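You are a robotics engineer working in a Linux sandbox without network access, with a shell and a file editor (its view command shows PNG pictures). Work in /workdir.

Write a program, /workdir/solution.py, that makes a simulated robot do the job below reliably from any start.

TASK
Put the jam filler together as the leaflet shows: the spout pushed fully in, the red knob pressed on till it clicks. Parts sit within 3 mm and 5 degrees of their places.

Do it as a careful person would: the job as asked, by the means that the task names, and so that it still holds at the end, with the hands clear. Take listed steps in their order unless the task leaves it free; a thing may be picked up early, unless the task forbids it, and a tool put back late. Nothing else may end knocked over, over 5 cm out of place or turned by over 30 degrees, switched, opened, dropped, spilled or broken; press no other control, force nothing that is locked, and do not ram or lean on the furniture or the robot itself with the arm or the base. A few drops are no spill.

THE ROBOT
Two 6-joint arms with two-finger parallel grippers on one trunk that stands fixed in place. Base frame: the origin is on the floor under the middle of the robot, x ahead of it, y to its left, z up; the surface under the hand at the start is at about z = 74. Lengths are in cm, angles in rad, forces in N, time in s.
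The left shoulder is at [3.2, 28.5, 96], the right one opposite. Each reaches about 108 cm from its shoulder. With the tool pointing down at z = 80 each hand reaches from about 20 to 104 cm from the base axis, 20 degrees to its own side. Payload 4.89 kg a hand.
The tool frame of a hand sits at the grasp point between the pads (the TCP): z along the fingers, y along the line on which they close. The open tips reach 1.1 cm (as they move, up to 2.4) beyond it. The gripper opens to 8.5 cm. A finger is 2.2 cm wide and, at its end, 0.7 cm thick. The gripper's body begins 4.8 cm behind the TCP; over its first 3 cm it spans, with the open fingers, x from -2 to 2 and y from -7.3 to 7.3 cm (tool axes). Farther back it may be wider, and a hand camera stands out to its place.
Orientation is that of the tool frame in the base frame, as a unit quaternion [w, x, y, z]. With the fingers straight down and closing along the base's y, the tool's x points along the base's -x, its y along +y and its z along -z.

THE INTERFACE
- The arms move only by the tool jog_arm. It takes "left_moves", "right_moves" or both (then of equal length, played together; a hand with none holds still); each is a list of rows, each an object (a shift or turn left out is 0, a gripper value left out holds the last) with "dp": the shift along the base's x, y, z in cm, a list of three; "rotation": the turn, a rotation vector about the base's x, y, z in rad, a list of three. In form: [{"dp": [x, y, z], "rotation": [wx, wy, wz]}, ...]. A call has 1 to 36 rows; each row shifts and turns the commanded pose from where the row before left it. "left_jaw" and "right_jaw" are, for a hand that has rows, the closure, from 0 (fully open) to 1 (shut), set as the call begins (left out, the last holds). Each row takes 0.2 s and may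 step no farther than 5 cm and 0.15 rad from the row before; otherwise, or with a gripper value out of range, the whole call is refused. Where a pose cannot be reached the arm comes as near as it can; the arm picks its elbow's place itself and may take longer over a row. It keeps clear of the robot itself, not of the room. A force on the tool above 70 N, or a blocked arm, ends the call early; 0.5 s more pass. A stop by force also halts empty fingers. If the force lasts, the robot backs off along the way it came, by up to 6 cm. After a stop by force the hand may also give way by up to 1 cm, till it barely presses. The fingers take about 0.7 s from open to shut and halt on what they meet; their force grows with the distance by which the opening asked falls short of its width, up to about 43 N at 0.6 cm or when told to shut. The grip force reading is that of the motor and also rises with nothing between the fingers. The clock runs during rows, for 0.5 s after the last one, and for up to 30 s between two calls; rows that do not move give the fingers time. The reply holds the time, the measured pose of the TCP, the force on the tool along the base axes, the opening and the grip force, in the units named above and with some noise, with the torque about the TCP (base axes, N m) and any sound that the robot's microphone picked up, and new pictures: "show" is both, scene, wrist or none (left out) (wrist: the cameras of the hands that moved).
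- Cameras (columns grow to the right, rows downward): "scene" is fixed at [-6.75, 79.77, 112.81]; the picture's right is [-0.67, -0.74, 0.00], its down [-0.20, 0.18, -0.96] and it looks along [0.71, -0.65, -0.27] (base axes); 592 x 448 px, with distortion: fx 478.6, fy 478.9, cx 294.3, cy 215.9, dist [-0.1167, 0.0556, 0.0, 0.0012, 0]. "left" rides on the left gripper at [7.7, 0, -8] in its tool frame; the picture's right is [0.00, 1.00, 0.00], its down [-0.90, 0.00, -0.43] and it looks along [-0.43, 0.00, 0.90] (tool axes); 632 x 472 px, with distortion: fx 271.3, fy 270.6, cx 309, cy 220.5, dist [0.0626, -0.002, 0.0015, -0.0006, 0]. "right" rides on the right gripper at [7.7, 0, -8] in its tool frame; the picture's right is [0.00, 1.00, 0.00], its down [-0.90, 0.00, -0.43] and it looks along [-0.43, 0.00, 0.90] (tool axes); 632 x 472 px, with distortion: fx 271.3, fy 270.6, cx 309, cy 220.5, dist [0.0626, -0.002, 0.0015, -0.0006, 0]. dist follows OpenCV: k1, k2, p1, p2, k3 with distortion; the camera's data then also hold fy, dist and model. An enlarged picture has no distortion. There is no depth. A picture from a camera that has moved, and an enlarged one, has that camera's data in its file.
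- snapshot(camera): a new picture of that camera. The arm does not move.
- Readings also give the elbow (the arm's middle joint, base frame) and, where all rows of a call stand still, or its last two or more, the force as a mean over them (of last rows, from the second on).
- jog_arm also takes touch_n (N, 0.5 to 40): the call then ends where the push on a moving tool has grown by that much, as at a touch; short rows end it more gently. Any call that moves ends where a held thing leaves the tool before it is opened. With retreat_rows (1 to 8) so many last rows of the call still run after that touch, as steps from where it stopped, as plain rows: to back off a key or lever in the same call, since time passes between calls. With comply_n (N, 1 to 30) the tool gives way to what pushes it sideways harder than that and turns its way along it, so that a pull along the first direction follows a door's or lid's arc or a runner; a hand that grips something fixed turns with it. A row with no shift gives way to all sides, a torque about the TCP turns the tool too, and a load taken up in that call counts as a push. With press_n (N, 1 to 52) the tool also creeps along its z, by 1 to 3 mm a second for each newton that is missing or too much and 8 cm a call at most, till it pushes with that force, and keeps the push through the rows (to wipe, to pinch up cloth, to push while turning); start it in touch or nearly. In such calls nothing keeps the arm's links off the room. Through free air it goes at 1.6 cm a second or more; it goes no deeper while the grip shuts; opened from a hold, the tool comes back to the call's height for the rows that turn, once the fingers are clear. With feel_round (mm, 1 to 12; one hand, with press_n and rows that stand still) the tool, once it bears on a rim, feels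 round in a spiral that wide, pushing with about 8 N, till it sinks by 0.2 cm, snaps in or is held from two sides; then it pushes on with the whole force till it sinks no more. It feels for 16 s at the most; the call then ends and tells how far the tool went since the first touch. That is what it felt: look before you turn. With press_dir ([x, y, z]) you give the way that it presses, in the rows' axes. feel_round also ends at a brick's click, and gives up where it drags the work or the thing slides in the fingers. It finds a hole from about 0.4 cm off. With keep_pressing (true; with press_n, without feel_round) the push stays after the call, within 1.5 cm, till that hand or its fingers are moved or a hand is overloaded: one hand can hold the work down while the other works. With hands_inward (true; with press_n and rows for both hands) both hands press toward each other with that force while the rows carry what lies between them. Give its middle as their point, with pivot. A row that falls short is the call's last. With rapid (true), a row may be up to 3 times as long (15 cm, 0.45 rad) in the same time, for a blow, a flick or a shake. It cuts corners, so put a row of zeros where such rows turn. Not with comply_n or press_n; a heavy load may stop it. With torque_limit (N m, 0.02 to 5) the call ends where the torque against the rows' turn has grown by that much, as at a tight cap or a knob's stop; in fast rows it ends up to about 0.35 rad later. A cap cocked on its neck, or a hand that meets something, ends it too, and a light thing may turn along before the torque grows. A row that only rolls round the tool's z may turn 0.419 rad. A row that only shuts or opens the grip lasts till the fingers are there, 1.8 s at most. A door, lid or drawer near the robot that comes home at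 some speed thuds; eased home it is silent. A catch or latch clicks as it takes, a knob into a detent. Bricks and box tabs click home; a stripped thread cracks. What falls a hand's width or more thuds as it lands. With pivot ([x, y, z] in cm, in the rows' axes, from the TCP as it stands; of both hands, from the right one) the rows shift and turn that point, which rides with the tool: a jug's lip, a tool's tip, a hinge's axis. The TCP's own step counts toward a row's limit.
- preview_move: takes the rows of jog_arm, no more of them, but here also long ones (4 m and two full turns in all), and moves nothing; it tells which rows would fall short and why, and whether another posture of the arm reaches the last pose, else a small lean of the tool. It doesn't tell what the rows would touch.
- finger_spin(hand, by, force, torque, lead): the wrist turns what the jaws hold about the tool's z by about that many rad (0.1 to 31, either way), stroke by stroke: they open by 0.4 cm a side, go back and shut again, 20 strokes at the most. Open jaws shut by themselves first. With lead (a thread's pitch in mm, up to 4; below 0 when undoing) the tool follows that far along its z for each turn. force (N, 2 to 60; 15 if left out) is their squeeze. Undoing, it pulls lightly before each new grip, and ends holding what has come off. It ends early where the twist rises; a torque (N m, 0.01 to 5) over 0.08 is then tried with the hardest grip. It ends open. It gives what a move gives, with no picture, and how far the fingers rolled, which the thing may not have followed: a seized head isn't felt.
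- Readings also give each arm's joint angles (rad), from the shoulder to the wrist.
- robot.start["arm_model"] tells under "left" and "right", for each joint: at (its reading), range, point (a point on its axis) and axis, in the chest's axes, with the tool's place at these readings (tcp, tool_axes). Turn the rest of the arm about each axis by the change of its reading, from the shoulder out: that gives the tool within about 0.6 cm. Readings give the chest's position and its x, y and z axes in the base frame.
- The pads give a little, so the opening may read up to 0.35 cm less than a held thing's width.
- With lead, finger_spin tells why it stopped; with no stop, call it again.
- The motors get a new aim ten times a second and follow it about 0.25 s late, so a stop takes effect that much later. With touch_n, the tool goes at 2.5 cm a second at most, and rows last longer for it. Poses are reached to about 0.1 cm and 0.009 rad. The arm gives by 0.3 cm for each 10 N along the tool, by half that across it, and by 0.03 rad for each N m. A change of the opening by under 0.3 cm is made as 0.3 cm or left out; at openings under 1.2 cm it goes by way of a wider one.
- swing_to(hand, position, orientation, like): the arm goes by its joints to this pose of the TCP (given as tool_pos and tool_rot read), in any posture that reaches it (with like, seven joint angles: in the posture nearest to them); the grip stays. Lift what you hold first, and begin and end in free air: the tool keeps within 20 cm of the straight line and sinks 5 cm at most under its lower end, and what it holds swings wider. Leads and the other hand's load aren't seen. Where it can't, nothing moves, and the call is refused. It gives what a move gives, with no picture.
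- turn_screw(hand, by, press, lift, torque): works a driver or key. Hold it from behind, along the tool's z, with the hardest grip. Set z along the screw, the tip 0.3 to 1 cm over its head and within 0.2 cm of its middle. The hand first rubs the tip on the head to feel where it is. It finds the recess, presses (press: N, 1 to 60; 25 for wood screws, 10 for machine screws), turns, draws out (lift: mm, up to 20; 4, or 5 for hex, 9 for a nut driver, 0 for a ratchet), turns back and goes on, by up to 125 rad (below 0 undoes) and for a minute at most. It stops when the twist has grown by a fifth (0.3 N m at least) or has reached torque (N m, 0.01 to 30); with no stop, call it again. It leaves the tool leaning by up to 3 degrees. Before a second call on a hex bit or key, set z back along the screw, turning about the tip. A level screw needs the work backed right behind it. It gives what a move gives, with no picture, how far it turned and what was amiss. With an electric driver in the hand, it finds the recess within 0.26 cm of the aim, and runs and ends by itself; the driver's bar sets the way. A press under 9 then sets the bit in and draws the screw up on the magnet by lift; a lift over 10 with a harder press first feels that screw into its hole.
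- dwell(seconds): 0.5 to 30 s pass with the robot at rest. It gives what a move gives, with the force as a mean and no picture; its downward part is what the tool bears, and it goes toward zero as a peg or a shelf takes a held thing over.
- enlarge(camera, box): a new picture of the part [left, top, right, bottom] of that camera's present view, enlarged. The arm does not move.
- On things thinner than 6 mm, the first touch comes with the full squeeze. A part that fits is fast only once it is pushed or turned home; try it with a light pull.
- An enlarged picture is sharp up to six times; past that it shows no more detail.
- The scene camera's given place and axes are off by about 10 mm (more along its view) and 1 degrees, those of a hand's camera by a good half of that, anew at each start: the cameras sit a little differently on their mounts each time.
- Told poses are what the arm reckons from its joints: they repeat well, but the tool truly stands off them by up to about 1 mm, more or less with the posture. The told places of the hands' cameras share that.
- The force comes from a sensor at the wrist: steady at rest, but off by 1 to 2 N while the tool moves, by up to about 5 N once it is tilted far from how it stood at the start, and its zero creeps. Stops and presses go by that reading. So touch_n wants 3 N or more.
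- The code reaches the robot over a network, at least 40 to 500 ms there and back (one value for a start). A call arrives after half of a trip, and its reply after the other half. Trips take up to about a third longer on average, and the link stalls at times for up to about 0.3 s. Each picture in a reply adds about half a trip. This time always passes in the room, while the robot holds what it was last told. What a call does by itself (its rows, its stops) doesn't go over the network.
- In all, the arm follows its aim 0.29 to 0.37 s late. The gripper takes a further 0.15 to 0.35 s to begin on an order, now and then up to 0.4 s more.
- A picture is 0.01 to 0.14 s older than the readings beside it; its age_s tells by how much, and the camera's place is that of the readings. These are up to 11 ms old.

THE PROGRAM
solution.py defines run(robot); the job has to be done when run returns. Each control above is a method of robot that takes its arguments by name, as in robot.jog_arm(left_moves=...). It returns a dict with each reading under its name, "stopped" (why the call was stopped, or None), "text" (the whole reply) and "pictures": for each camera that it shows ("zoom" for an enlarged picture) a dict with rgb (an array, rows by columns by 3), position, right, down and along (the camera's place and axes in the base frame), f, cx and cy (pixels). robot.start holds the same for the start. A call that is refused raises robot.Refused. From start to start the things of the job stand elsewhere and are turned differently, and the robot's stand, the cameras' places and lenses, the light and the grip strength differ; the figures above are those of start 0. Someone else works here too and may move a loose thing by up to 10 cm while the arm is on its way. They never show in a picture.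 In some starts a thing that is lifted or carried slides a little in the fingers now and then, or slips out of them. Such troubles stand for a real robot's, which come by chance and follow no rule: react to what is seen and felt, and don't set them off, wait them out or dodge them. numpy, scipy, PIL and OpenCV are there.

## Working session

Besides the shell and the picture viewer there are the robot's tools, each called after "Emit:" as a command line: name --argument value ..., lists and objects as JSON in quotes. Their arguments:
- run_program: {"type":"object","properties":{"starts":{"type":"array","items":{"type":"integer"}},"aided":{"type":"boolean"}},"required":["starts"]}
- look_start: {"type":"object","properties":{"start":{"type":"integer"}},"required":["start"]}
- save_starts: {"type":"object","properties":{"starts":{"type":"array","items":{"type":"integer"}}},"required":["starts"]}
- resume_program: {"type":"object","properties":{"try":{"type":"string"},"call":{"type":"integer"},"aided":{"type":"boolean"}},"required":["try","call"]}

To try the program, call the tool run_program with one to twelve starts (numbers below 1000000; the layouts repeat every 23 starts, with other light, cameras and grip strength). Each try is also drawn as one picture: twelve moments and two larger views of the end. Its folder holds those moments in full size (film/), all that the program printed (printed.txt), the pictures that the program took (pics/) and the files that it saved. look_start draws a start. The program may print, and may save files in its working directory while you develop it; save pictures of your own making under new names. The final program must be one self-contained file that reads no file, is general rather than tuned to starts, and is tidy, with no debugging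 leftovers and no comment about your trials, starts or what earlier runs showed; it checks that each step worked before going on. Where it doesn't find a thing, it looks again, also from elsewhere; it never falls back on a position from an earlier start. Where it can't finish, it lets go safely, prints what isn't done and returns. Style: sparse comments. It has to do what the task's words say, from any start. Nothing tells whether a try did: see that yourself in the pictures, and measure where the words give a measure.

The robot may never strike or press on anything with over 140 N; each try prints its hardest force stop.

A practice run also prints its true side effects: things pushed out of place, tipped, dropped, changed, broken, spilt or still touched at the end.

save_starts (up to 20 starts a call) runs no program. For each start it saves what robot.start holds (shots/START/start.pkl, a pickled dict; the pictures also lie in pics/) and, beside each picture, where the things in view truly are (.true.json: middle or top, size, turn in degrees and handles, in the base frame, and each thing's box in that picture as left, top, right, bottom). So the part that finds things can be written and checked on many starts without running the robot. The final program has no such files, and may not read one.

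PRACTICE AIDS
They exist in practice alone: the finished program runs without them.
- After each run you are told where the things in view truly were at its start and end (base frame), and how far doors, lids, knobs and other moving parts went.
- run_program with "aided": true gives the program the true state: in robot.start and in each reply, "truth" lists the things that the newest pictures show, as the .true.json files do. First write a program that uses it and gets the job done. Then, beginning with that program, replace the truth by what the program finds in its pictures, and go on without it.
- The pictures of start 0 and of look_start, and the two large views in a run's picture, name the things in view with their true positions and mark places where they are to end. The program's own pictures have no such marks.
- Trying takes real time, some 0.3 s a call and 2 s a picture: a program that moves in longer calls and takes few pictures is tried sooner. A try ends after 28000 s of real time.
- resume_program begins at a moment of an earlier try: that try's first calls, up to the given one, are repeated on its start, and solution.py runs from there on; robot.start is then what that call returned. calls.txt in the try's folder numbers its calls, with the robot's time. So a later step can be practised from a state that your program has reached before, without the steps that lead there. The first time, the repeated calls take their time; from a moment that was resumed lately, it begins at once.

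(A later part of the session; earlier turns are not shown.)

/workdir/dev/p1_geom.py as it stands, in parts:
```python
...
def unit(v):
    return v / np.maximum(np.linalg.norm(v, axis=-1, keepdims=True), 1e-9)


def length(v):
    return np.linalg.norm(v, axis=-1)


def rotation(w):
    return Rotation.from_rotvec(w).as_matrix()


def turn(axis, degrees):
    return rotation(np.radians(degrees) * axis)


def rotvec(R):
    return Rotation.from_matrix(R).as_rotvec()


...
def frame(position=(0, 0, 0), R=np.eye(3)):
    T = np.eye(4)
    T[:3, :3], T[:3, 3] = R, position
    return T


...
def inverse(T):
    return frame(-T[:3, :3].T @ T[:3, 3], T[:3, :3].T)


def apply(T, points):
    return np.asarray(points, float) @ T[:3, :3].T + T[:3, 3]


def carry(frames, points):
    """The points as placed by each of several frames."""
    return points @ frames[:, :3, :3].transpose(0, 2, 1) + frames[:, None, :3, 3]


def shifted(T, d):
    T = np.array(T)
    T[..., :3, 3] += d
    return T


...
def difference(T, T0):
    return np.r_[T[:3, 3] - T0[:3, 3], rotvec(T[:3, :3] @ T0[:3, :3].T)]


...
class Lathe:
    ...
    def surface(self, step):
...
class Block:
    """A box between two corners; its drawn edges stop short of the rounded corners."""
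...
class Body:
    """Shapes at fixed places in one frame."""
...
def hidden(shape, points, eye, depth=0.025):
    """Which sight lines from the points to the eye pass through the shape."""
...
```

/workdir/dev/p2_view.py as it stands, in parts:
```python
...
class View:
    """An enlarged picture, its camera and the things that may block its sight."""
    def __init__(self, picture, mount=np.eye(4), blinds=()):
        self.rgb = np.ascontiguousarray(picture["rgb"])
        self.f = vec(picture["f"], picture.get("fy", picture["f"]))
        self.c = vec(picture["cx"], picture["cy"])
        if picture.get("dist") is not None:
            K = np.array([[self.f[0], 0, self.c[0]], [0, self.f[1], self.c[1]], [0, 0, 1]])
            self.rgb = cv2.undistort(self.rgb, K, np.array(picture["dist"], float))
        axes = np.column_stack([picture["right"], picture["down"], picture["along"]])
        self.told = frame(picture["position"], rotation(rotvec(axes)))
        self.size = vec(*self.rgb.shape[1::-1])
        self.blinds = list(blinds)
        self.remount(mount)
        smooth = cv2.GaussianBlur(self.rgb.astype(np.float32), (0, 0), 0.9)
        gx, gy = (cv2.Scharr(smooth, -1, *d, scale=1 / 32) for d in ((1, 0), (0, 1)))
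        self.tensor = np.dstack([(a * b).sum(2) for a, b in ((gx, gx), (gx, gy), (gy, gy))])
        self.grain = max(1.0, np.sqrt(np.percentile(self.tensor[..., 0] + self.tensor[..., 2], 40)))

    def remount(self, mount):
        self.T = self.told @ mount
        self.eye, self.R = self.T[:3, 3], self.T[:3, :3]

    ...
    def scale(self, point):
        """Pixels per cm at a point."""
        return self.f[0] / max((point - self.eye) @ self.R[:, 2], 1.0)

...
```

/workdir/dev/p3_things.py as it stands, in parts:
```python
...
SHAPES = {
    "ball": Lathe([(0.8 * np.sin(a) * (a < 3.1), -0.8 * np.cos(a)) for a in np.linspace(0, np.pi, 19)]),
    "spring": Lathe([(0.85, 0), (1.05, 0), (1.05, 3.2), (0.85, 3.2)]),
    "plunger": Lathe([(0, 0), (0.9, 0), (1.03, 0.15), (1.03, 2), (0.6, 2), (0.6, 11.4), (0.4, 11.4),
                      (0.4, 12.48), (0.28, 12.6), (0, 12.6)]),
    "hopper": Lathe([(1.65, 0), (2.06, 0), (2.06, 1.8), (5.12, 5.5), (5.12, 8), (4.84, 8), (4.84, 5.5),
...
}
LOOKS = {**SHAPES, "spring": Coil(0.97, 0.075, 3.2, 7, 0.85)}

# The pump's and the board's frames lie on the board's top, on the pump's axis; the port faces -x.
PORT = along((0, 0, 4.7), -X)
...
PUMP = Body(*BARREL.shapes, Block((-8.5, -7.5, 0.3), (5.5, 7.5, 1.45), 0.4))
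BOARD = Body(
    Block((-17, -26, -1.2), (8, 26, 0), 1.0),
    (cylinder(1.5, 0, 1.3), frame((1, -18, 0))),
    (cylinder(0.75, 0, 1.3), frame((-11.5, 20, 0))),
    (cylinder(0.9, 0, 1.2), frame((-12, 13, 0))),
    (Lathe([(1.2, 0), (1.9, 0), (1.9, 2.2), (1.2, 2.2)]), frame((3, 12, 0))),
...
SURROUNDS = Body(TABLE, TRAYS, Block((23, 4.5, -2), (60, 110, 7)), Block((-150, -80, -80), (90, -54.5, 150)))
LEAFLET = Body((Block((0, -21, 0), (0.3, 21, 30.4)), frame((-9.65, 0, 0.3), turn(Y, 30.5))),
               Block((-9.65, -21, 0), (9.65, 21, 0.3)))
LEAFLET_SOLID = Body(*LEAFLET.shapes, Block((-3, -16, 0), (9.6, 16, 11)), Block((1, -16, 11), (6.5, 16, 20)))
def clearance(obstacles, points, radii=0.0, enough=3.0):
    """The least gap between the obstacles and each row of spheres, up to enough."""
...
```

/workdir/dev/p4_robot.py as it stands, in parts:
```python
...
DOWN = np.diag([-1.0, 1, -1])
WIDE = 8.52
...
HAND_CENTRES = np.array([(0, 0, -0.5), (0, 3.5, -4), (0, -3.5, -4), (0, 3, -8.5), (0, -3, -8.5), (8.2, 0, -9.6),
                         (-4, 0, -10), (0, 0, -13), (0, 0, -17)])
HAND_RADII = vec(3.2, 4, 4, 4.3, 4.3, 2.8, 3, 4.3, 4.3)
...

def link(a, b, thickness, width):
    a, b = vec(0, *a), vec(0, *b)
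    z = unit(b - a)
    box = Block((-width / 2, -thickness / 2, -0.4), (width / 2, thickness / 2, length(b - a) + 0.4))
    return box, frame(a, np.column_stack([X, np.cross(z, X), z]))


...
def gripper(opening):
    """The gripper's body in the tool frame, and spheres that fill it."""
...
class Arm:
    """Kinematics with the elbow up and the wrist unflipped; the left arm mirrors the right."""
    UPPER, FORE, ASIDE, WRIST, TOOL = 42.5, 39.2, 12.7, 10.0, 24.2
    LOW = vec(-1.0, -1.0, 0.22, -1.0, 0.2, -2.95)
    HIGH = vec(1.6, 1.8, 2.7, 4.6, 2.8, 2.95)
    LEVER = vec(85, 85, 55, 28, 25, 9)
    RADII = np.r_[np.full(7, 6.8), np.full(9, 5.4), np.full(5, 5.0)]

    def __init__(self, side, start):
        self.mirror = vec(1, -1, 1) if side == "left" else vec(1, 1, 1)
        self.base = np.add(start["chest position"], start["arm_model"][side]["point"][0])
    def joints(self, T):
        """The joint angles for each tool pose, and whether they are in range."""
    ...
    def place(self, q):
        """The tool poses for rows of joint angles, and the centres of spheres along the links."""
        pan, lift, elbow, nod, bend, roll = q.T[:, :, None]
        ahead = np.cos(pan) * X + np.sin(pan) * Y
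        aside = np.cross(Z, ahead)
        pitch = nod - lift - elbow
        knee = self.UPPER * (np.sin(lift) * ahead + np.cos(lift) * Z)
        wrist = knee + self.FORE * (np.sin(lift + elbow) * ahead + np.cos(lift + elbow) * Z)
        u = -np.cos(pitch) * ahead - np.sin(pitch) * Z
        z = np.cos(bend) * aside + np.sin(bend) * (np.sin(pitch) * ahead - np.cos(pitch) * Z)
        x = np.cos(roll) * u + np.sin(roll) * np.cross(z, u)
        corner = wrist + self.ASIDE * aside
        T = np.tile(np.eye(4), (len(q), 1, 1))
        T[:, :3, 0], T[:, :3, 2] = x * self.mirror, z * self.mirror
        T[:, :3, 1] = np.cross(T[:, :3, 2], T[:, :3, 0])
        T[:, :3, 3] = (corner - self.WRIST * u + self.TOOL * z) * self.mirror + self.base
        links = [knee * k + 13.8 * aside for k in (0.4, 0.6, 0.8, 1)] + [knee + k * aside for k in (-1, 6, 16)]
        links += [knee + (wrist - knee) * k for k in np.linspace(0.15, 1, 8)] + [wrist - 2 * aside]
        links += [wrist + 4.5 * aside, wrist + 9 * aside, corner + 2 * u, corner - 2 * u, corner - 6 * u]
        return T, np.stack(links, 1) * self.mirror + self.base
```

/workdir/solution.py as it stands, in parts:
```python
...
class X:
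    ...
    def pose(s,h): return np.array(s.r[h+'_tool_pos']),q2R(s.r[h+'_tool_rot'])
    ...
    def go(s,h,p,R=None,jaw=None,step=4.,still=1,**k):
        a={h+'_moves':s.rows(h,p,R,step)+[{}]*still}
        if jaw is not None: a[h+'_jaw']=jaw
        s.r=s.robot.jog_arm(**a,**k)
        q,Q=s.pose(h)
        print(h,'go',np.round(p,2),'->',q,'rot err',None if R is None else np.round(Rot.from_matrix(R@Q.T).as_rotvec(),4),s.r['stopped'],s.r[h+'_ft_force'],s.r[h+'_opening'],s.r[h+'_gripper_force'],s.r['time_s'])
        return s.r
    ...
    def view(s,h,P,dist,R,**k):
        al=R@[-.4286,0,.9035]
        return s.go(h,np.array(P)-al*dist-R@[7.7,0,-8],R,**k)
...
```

```bash
cd /workdir/dev; sed -i 's/42.5, 39.2, 12.7, 10.0, 24.2/42.5, 39.2, 13.35, 10.0, 24.2/; s/links += \[knee + (wrist - knee) \* k for k in np.linspace(0.15, 1, 8)\] + \[wrist - 2 \* aside\]/links += [knee + (wrist - knee) * k + 0.7 * aside for k in np.linspace(0.15, 1, 8)] + [wrist - 1.5 * aside]/' p4_robot.py
cat > p5_hand.py <<'E'


# ---------------------------------------------------------------- moving and looking

class Trouble(Exception):
    """A step did not go as it should."""


class Hand:
    def __init__(self, robot, side, room):
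        self.robot, self.side, self.room = robot, side, room
        self.arm = Arm(side, robot.start)
        self.read(robot.start)
        self.aim = self.pose
        camera = robot.start["pictures"][side]
        self.lens = inverse(self.pose) @ View.camera(camera)
        self.focal, self.middle = camera["f"], vec(camera["cx"], camera["cy"])
        self.size = vec(*camera["rgb"].shape[1::-1])
        self.mount = np.eye(4)
        self.other = None
        self.load, self.hold = None, None

    def read(self, reply):
        w, x, y, z = reply[self.side + "_tool_rot"]
        self.pose = frame(reply[self.side + "_tool_pos"], Rotation.from_quat([x, y, z, w]).as_matrix())
        self.opening = reply[self.side + "_opening"]
        self.force = np.array(reply[self.side + "_ft_force"])
        self.reply = reply

    def jog(self, poses=(), width=None, pace=4.0, still=0, **options):
        """Go through the poses in straight rows; gives the reason for an early stop, if any."""
        rows = []
        for T in poses:
            d = difference(T, self.aim)
            n = int(max(length(d[:3]) / pace, length(d[3:]) / (0.035 * pace))) + 1
            rows += [{"dp": (d[:3] / n).tolist(), "rotation": (d[3:] / n).tolist()}] * n
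            self.aim = T
        rows += [{}] * still
        if width is not None:
            options[self.side + "_jaw"] = closure(width)
        for part in np.array_split(np.arange(len(rows)), (len(rows) + 35) // 36):
            self.read(self.robot.jog_arm(**{self.side + "_moves": [rows[i] for i in part]}, **options))
            if self.reply["stopped"]:
                break
        error = difference(self.pose, self.aim)
        if self.reply["stopped"] or "press_n" in options or length(error[:3]) > 0.3 or length(error[3:]) > 0.025:
            self.aim = self.pose
        return self.reply["stopped"]

    def reach(self, poses, **options):
        """Go through free air, and insist on arriving."""
        goal = poses[-1]
        stopped = self.jog(poses, **options)
        if not stopped and self.aim is not goal and length(difference(self.pose, goal)[:3]) < 2:
            stopped = self.jog([goal], pace=1.0)
        if stopped or self.aim is not goal:
            raise Trouble(f"the {self.side} arm did not arrive ({stopped})")

    def spheres(self):
        links = self.arm.place(self.arm.joints(self.pose[None])[0])[1][0]
        return np.vstack([links, apply(self.pose, HAND_CENTRES)]), np.r_[Arm.RADII, HAND_RADII]

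    def gaps(self, T, opening=None, skip=(), laden=True):
        """The room left round the arm at each tool pose; below 0 where it would touch or can't go."""
        q, ok = self.arm.joints(T)
        gap = np.where(ok, 3.0, -9.0)
        if not ok.any():
            return gap
        T, obstacles = T[ok], self.room.obstacles(skip)
        links, hand = self.arm.place(q[ok])[1], carry(T, HAND_CENTRES)
        mine, (theirs, their_radii) = np.hstack([links, hand]), self.other.spheres()
        apart = length(mine[:, :, None] - theirs) - np.r_[Arm.RADII, HAND_RADII][:, None] - their_radii - 2.5
        folded = length(hand[:, :, None] - links[:, None, 9:17]) - HAND_RADII[:, None] - 5
        g = np.min([clearance(obstacles, links, Arm.RADII), apart.min((1, 2)), folded.min((1, 2))], 0)
        _, points, radii = gripper(round(self.opening if opening is None else opening, 1))
        close = (g > -0.5) & (clearance(obstacles, hand, HAND_RADII, 2.0) < 2.0)
        if close.any():
            g[close] = np.minimum(g[close], clearance(obstacles, carry(T[close], points), radii))
        if laden and self.load:
            g = np.minimum(g, clearance(obstacles, carry(T @ self.hold, SKINS[self.load])))
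        gap[ok] = g
        return gap

    def route(self, goal, tries=120):
        """Tool poses along a clear path in joint space, or None."""
        ends = np.array([self.aim, goal])
        start, end = self.arm.joints(ends)[0]
        margins = self.gaps(ends)
        if margins[1] < 0:
            return None

        def leg(a, b):
            n = int(length((b - a) * Arm.LEVER) / 2) + 2
            return a + np.linspace(0, 1, n)[1:, None] * (b - a)

        def clear(*stops):
            q = np.vstack([leg(a, b) for a, b in zip(stops, stops[1:])])
            needed = np.min([m - 0.1 + 0.04 * length((q - e) * Arm.LEVER) for m, e in zip(margins, (start, end))], 0)
            T = self.arm.place(q)[0]
            for some in (slice(0, None, 5), slice(None)):
                if (self.gaps(T[some]) < np.minimum(needed[some], 1.3)).any():
                    return None
            return T

        def beside(T, q, scatter):
            d = Z * RNG.uniform(0, 16) - T[:3, 2] * RNG.uniform(0, 10) + RNG.normal(size=3) * scatter
            via, ok = self.arm.joints(shifted(T, d - X * scatter)[None])
            return via[0] if ok[0] else q

        path = clear(start, end)
        for k in range(tries):
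            if path is not None:
                break
            a, b = beside(ends[0], start, k / 12), beside(ends[1], end, k / 12)
            path = clear(start, *((a, b), (b,), (a,), (a, b))[k % 4], end)
        return path

    def travel(self, goal, path=None):
        path = self.route(goal) if path is None else path
        if path is None:
            raise Trouble(f"no clear way for the {self.side} arm")
        pace = 3.0 if self.load else 4.2
        stops = [self.aim]
        for T, after in zip(path, path[1:]):
            d = difference(after, stops[-1])
            if max(length(d[:3]), length(d[3:]) / 0.035) > pace:
                stops.append(T)
        self.reach(stops[1:] + [goal], pace=pace, still=1)

    def park(self):
        self.travel(frame(self.arm.base + self.arm.mirror * (34, 10, 12), DOWN))

    def picture(self, point=None, radius=None):
        """An enlarged picture round a point, or the whole view."""
        half, centre = self.size / 2, self.size / 2
        if point is not None:
            q = apply(inverse(self.pose @ self.lens @ self.mount), point)
            q[2] = max(q[2], 3.0)
            half = self.size * np.clip(self.focal * radius * length(q) / q[2] ** 2 / self.size[1], 1 / 12, 0.5)
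            centre = np.clip(self.middle + self.focal * q[:2] / q[2], half, self.size - half)
        box = [int(round(v)) for v in (*(centre - half), *(centre + half))]
        picture = self.robot.enlarge(camera=self.side, box=box)["pictures"]["zoom"]
        blinds = [(gripper(round(self.opening, 1))[0], self.pose)]
        return View(picture, self.mount, blinds)

    def face(self, point, distance, cost=None, spot=None, marks=None, skip=()):
        """Bring the camera to a place from where it sees the point; cost rates sight lines and tool axes."""
        n = 900
        R = Rotation.from_euler("ZYX", RNG.uniform((-130, -60, -35), (130, 20, 35), (n, 3)), degrees=True)
        T = np.tile(np.eye(4), (n, 1, 1))
        T[:, :3, :3] = R.as_matrix() @ DOWN
        spots = RNG.uniform((-0.25, -0.35), (0.25, 0.0), (n, 2)) if spot is None else np.tile(spot, (n, 1))
        lens = self.lens @ self.mount
        sight = np.einsum("nij,nj->ni", (T @ lens)[:, :3, :3], unit(np.column_stack([spots, np.ones(n)])))
        eyes = point - distance * sight
        T[:, :3, 3] = eyes - T[:, :3, :3] @ lens[:3, 3]
        q, ok = self.arm.joints(T)
        price = length((q - self.arm.joints(self.pose[None])[0]) * Arm.LEVER) / 60
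        price += np.where(ok, cost(sight, T[:, :3, :3]) if cost else 0, np.inf)
        best = np.argsort(price)[:250]
        best = best[self.gaps(T[best]) > 1.5][:25]
        marks = point[None] if marks is None else marks
        for i in best:
            price[i] += 8 * (1 - self.room.in_sight(marks, eyes[i], skip).mean())
        for i in sorted(best, key=price.__getitem__)[:4]:
            path = self.route(T[i], 40)
            if path is not None:
                self.travel(T[i], path)
                return True
        return False
E
python3 - <<'E'
s=open('/workdir/dev/p2_view.py').read()
a=s.index('        if picture.get("dist")'); b=s.index('        self.size = vec(*self.rgb')
s=s[:a]+'        self.told = self.camera(picture)\n'+s[b:]
s=s.replace('''    def remount(self''','''    @staticmethod
    def camera(picture):
        axes = np.column_stack([picture["right"], picture["down"], picture["along"]])
        return frame(picture["position"], rotation(rotvec(axes)))

    def remount(self''')
s=s.replace('''        self.f = vec(picture["f"], picture.get("fy", picture["f"]))
        self.c = vec(picture["cx"], picture["cy"])''','''        self.f, self.c = picture["f"], vec(picture["cx"], picture["cy"])''').replace("self.f[0] / max","self.f / max")
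open('/workdir/dev/p2_view.py','w').write(s)
s=open('/workdir/dev/p4_robot.py').read()
s=s.replace('''def link(a, b''','''def closure(opening):
    return float(np.clip(1 - opening / WIDE, 0, 1))


def link(a, b''')
open('/workdir/dev/p4_robot.py','w').write(s)
s=open('/workdir/dev/p3_things.py').read()
s=s.replace('''7, 0.85)}
''','''7, 0.85)}
SKINS = {name: shape.surface(0.25 + shape.radius / 8) for name, shape in SHAPES.items()}
''')
s+='''

class Room:
    """Where everything was last seen."""

    def __init__(self):
        self.board = self.pump = self.leaflet = None
        self.parts = {}
        self.surveyed = False

    def obstacles(self, skip=()):
        known = [(SURROUNDS, self.board), (BOARD, self.board), (PUMP, self.pump), (LEAFLET_SOLID, self.leaflet)]
        if not self.surveyed:
            known.append((UNSEEN, self.board))
        known += [(SHAPES[name], T) for name, T in self.parts.items() if name not in skip]
        return [(shape, T) for shape, T in known if T is not None]

    def blinds(self, skip=()):
        known = [(BOARD, self.board), (PUMP, self.pump), (LEAFLET, self.leaflet)]
        known += [(SHAPES[name], T) for name, T in self.parts.items() if name not in skip and name != "spring"]
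        return [(shape, T) for shape, T in known if T is not None and not (shape is PUMP and "pump" in skip)]

    def in_sight(self, points, eye, skip=()):
        seen = np.ones(len(points), bool)
        for shape, T in self.blinds(skip):
            into = inverse(T)
            seen &= ~hidden(shape, apply(into, points), apply(into, eye), 0.08)
        return seen
'''
s=s.replace("LEAFLET = Body(","UNSEEN = Block((-21, -44, 0), (22, 40, 13))\nLEAFLET = Body(",1)
open('/workdir/dev/p3_things.py','w').write(s)
E
cat > xdata.py <<'E'


import pickle, time
def truth_pose(t):
    return vec(*t['centre'])
def run(robot):
    t0=time.time()
    room=Room(); L,R=Hand(robot,'left',room),Hand(robot,'right',room); L.other,R.other=R,L
    truth={t['name']:t for t in robot.start['truth']}
    log=[]
    raw=robot.enlarge
    def shot(h,tag,*a):
        class Tap:
            def enlarge(s,**k):
                r=raw(**k); log.append(dict(r['pictures']['zoom'],hand=h.side,tag=tag,tool=h.pose,opening=h.opening,lens=h.lens))
                for t in r.get('truth',[]): truth[t['name']]=t
                return r
        h.robot=Tap(); h.picture(*a); h.robot=robot
    for h in (L,R): shot(h,'start')
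    O=truth_pose(truth['filling spout'])+(13.5,-1.1,-2)
    O[:2]=np.round(O[:2]-(1,-1),0)+(1,-1)
    room.board=room.pump=frame(O)
    if 'leaflet' in truth: room.leaflet=frame((*truth['leaflet']['centre'][:2],74),turn(Z,truth['leaflet']['yaw']+90))
    else: room.leaflet=frame(O+(-1,51,-1.2))
    print('board',O)
    for h in (R,L):
        h.other.park()
        s=-1 if h is R else 1
        for y,ey in ((24,30),(10,2)):
            want=unit(O+(-2,s*y,0)-(O+(-18,s*ey,38)))
            ok=h.face(O+(-2,s*y,0),42,lambda sight,R:12*length(sight-want)+2*length(R[:,:,1]-Y),spot=(0,-.25))
            shot(h,'survey',O+(-2,s*y,0),21)
            if y==24 and h is L: shot(h,'leaflet')
            print(h.side,'survey',ok,np.round(h.pose[:3,3]-O,1))
        P=O+(0,0,5.5)
        for yaw,pitch,dist,spot in ((0,0,36,(0,-.3)),(-70,-15,27,(.5,-.1)),(-40,-40,30,(-.5,-.2)),(0,-30,24,(0,.1)),(60,-25,28,(.45,-.35)),(80,0,26,(-.5,0))):
            want=turn(Z,-s*yaw)@turn(Y,pitch)@DOWN
            ok=h.face(P,dist,lambda sight,R:4*length((R-want).reshape(-1,9)),spot=spot,skip=('pump',))
            shot(h,'pump',P,6)
            if dist==36: shot(h,'wide')
            print(h.side,'pump',ok,np.round(h.pose[:3,3]-O,1),np.round(difference(h.pose,h.aim),3),h.reply['time_s'],round(time.time()-t0))
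    pickle.dump((log,truth,O),open('log.pkl','wb'))
E
cat > build.sh <<'E'
#!/bin/sh
cd /workdir/dev; cat p[0-9]_*.py "$@" > ../solution.py; python3 -m py_compile ../solution.py
E
chmod +x build.sh; ./build.sh xdata.py
```

```text
(no output)
```

Emit:
run_program --starts '[0,2,15]' --aided true

```text
start 0: the program ran to its end; ended at 51 s after 39 calls; force stops 0; side effects: none; picture: runs/006_start0/film.png
truly, at the start (base frame, cm): valve ball middle [64.0, 7.0, 77.0], turned -90.0 degrees; return spring middle [66.4, 12.2, 76.8], turned 50.0 degrees; plunger middle [79.0, 6.0, 81.5], turned -90.0 degrees; jam hopper middle [83.6, -27.0, 79.2], turned 119.0 degrees; hopper cover middle [66.1, -26.6, 76.6], turned 47.0 degrees; filling spout middle [62.5, -4.9, 77.2], turned 169.0 degrees; palm knob middle [60.1, 13.6, 76.7], turned 168.0 degrees; filler pump middle [74.5, -6.0, 79.5], turned -90.0 degrees; filler board middle [71.5, -6.0, 75.7], turned -90.0 degrees; leaflet middle [71.7, 45.4, 87.3], turned -83.0 degrees
truly, at the end (base frame, cm): valve ball middle [64.0, 7.0, 77.0], turned -90.0 degrees; return spring middle [66.4, 12.2, 76.8], turned 50.0 degrees; plunger middle [79.0, 6.0, 81.5], turned -90.0 degrees; jam hopper middle [83.6, -27.0, 79.2], turned 119.0 degrees; hopper cover middle [66.1, -26.6, 76.6], turned 47.0 degrees; filling spout middle [62.5, -4.9, 77.2], turned 169.0 degrees; palm knob middle [60.1, 13.6, 76.7], turned 168.0 degrees; filler pump middle [74.5, -6.0, 79.5], turned -90.0 degrees; filler board middle [71.5, -6.0, 75.7], turned -90.0 degrees; small piece of dough middle [108.1, 10.0, 74.9]; small ridged block middle [111.4, 2.6, 74.6], turned -115.0 degrees; steel tray middle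 [112.5, -14.5, 76.1], turned -91.0 degrees; batch of dough middle [122.7, 11.3, 76.7]; red plastic tray middle [122.4, 11.1, 75.9], turned -91.0 degrees; salt bag middle [103.7, 34.5, 75.6], turned -62.0 degrees; dough ring middle [124.7, -7.3, 74.9]
board [76.  -6.  75.2]
right survey True [ -8.5 -29.5  32.1]
right survey True [-9.9 -1.9 31.2]
right pump True [-0.7 -2.8 33. ] [-0.005 -0.017  0.012 -0.     0.003  0.001] 9.3 17
right pump True [-13.9  -0.8  18.4] [ 0.04  -0.012 -0.024  0.002 -0.005 -0.004] 13.0 23
right pump True [-1.1 16.7 20.4] [-0.038 -0.023 -0.057  0.001  0.002 -0.003] 15.7 26
right pump True [-8.   1.  16.3] [-0.05  -0.018  0.005 -0.001 -0.002 -0.001] 18.1 30
right pump True [ 8.2 -7.7 23.5] [ 0.017  0.033 -0.004 -0.002 -0.001 -0.001] 21.6 35
right pump True [-11.2   2.   18.9] [ 0.024  0.001 -0.021  0.001 -0.002 -0.001] 24.5 40
left survey True [-7.5 28.1 32.5]
left survey True [-11.3   6.8  31.7]
left pump True [-0.5  4.6 32.8] [-0.046  0.014  0.     0.004  0.002  0.005] 35.6 59
left pump True [ 5.1 -6.6 22.7] [-0.017 -0.036 -0.028  0.     0.    -0.   ] 39.3 65
left pump True [-15.1   5.3  21.2] [-0.001 -0.032  0.05  -0.003 -0.001  0.   ] 42.0 68
left pump True [-8.1 -1.8 16.2] [-0.078  0.031  0.055 -0.004  0.    -0.002] 44.2 72
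left pump True [-12.1  -3.4  22.8] [-0.047  0.015  0.029 -0.003  0.     0.003] 48.3 77
left pump True [ 9.1  6.6 19. ] [-0.04   0.061  0.032 -0.002  0.001  0.003] 51.0 81

start 2: the program ran to its end; ended at 54 s after 39 calls; force stops 0; side effects: none; picture: runs/006_start2/film.png
truly, at the start (base frame, cm): valve ball middle [74.0, 7.0, 77.0], turned -90.0 degrees; return spring middle [76.4, 11.1, 76.8], turned -73.0 degrees; plunger middle [89.0, 6.0, 81.5], turned -90.0 degrees; jam hopper middle [98.8, -27.5, 77.7], turned -115.0 degrees; hopper cover middle [72.6, -32.2, 76.3], turned -140.0 degrees; filling spout middle [72.5, -4.9, 77.2], turned 175.0 degrees; palm knob middle [85.8, 18.8, 76.7], turned -8.0 degrees; leaflet middle [78.7, 45.1, 87.3], turned -85.0 degrees
truly, at the end (base frame, cm): valve ball middle [74.0, 7.0, 77.0], turned -90.0 degrees; return spring middle [76.4, 11.1, 76.8], turned -73.0 degrees; plunger middle [89.0, 6.0, 81.5], turned -90.0 degrees; jam hopper middle [98.8, -27.5, 77.7], turned -115.0 degrees; hopper cover middle [72.6, -32.2, 76.3], turned -140.0 degrees; filling spout middle [72.5, -4.9, 77.2], turned 175.0 degrees; palm knob middle [85.8, 18.8, 76.7], turned -8.0 degrees; filler pump middle [84.5, -6.0, 79.5], turned -90.0 degrees; filler board middle [81.5, -6.0, 75.7], turned -90.0 degrees; small piece of dough middle [118.1, 10.0, 74.9]; small ridged block middle [121.4, 2.6, 74.6], turned -115.0 degrees; steel tray middle [122.6, -14.4, 76.1], turned -91.0 degrees; salt bag middle [113.7, 34.5, 75.6], turned -62.0 degrees; batch of dough middle [132.7, 11.3, 76.7]
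board [86.  -6.  75.2]
right survey True [ -8.4 -29.6  32.1]
right survey True [-9.8 -1.9 31.2]
right pump True [-1.7 -2.3 33. ] [-0.037 -0.006  0.018  0.002 -0.002 -0.001] 11.2 19
right pump True [-12.9   2.4  19.3] [-0.004 -0.086  0.009 -0.002 -0.005 -0.003] 14.8 24
right pump True [-2.  14.9 22.2] [-0.029 -0.03   0.056  0.003  0.001  0.001] 17.3 28
right pump True [-7.8  0.9 16.3] [ 0.03  -0.042  0.025  0.003 -0.    -0.002] 19.6 31
right pump True [ 8.2 -7.7 23.6] [-0.016 -0.032  0.004 -0.005  0.001 -0.002] 22.9 36
right pump True [-11.2   2.1  19. ] [ 0.04  -0.015  0.046  0.002  0.004  0.002] 25.7 40
left survey True [-7.7 28.2 32.4]
left survey True [-11.5   7.   31.7]
left pump True [-2.8  4.9 32.6] [-0.012 -0.027 -0.025  0.002  0.002  0.002] 38.2 61
left pump True [ 2.3 -3.2 24.1] [-0.03  -0.009 -0.048 -0.003 -0.001 -0.001] 43.0 67
left pump True [-15.2   5.4  21.2] [-0.019  0.006  0.049  0.     0.001 -0.003] 46.0 72
left pump True [-8.  -1.7 16.2] [ 0.039  0.046  0.056  0.001 -0.001  0.003] 48.4 76
left pump True [-12.   -3.2  22.8] [-0.     0.049  0.047  0.004  0.004  0.002] 51.5 80
left pump True [ 6.4  8.6 19.5] [-0.062  0.052  0.004 -0.001  0.002  0.004] 54.1 84

start 15: the program ran to its end; ended at 55 s after 39 calls; force stops 0; side effects: none; picture: runs/006_start15/film.png
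truly, at the start (base frame, cm): valve ball middle [69.0, -3.0, 77.0], turned -90.0 degrees; return spring middle [83.2, 13.4, 75.2], turned -10.0 degrees; plunger middle [84.0, -4.0, 81.5], turned -90.0 degrees; jam hopper middle [83.6, -49.6, 77.7], turned 23.0 degrees; hopper cover middle [65.3, -37.4, 76.6], turned 74.0 degrees; filling spout middle [67.5, -14.9, 77.2], turned 172.0 degrees; palm knob middle [62.0, -23.0, 75.5], turned 135.0 degrees; leaflet middle [82.0, 35.5, 87.3], turned -90.0 degrees
truly, at the end (base frame, cm): valve ball middle [69.0, -3.0, 77.0], turned -90.0 degrees; return spring middle [83.2, 13.4, 75.2], turned -10.0 degrees; plunger middle [84.0, -4.0, 81.5], turned -90.0 degrees; jam hopper middle [83.6, -49.6, 77.7], turned 23.0 degrees; hopper cover middle [65.3, -37.4, 76.6], turned 74.0 degrees; filling spout middle [67.5, -14.9, 77.2], turned 172.0 degrees; palm knob middle [62.0, -23.0, 75.5], turned 135.0 degrees; filler pump middle [79.5, -16.0, 79.5], turned -90.0 degrees; filler board middle [76.5, -16.0, 75.7], turned -90.0 degrees; small piece of dough middle [113.1, 0.0, 74.9]; small ridged block middle [116.4, -7.4, 74.6], turned -115.0 degrees; steel tray middle [117.5, -24.5, 76.1], turned -91.0 degrees; batch of dough middle [127.7, 1.3, 76.7]
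board [ 81.  -16.   75.2]
right survey True [ -8.6 -29.8  32. ]
right survey True [-9.9 -2.2 31.2]
right pump True [-0.8 -3.  33. ] [-0.008 -0.018  0.049  0.002  0.003  0.001] 11.0 20
right pump True [-14.1  -0.8  18.3] [ 0.002 -0.018  0.031  0.004 -0.001  0.002] 15.1 24
right pump True [-1.2 16.7 20.4] [-0.014  0.024 -0.005 -0.001  0.002 -0.003] 17.6 29
right pump True [-8.   0.9 16.2] [ 0.037  0.047  0.007  0.002 -0.002  0.004] 20.0 32
right pump True [ 8.3 -7.9 23.4] [ 0.047 -0.006 -0.031 -0.001  0.002 -0.   ] 23.3 38
right pump True [-11.1   1.8  19. ] [ 0.002 -0.005  0.016 -0.001  0.001  0.004] 26.5 42
left survey True [-7.5 28.1 32.4]
left survey True [-11.3   6.8  31.6]
left pump True [-2.7  4.8 32.6] [-0.045  0.027 -0.01   0.004  0.     0.   ] 38.6 63
left pump True [ 1.8 -3.  24.3] [-0.01   0.048  0.07   0.001  0.002  0.002] 43.1 70
left pump True [-15.1   5.3  21.3] [ 0.03  -0.04   0.027  0.001  0.     0.002] 45.9 74
left pump True [-7.9 -1.8 16.1] [-0.025  0.037 -0.024  0.002 -0.005 -0.003] 48.2 78
left pump True [-12.   -3.5  22.8] [-0.01  -0.005  0.002  0.     0.001  0.001] 51.5 82
left pump True [ 6.4  8.4 19.5] [-0.019  0.018 -0.038 -0.004 -0.001 -0.001] 54.4 87
```

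```bash
cd /workdir; ls; ls dev; wc -l dev/p*.py dev/xdata.py
```

```text
__pycache__
dev
pics
runs
shots
solution.py
start0
ba.py
build.sh
m1.py
m2.pkl
m2.py
m3.pkl
m3.py
m4.py
m5.py
m6.pkl
m6.py
m7.py
m8.py
m9.py
mont.py
off.py
p1_geom.py
p2_view.py
p3_things.py
p4_robot.py
p5_hand.py
t1.py
tab.py
x0.py
xdata.py
  243 dev/p1_geom.py
  182 dev/p2_view.py
   93 dev/p3_things.py
  104 dev/p4_robot.py
  170 dev/p5_hand.py
   42 dev/xdata.py
  834 total
```

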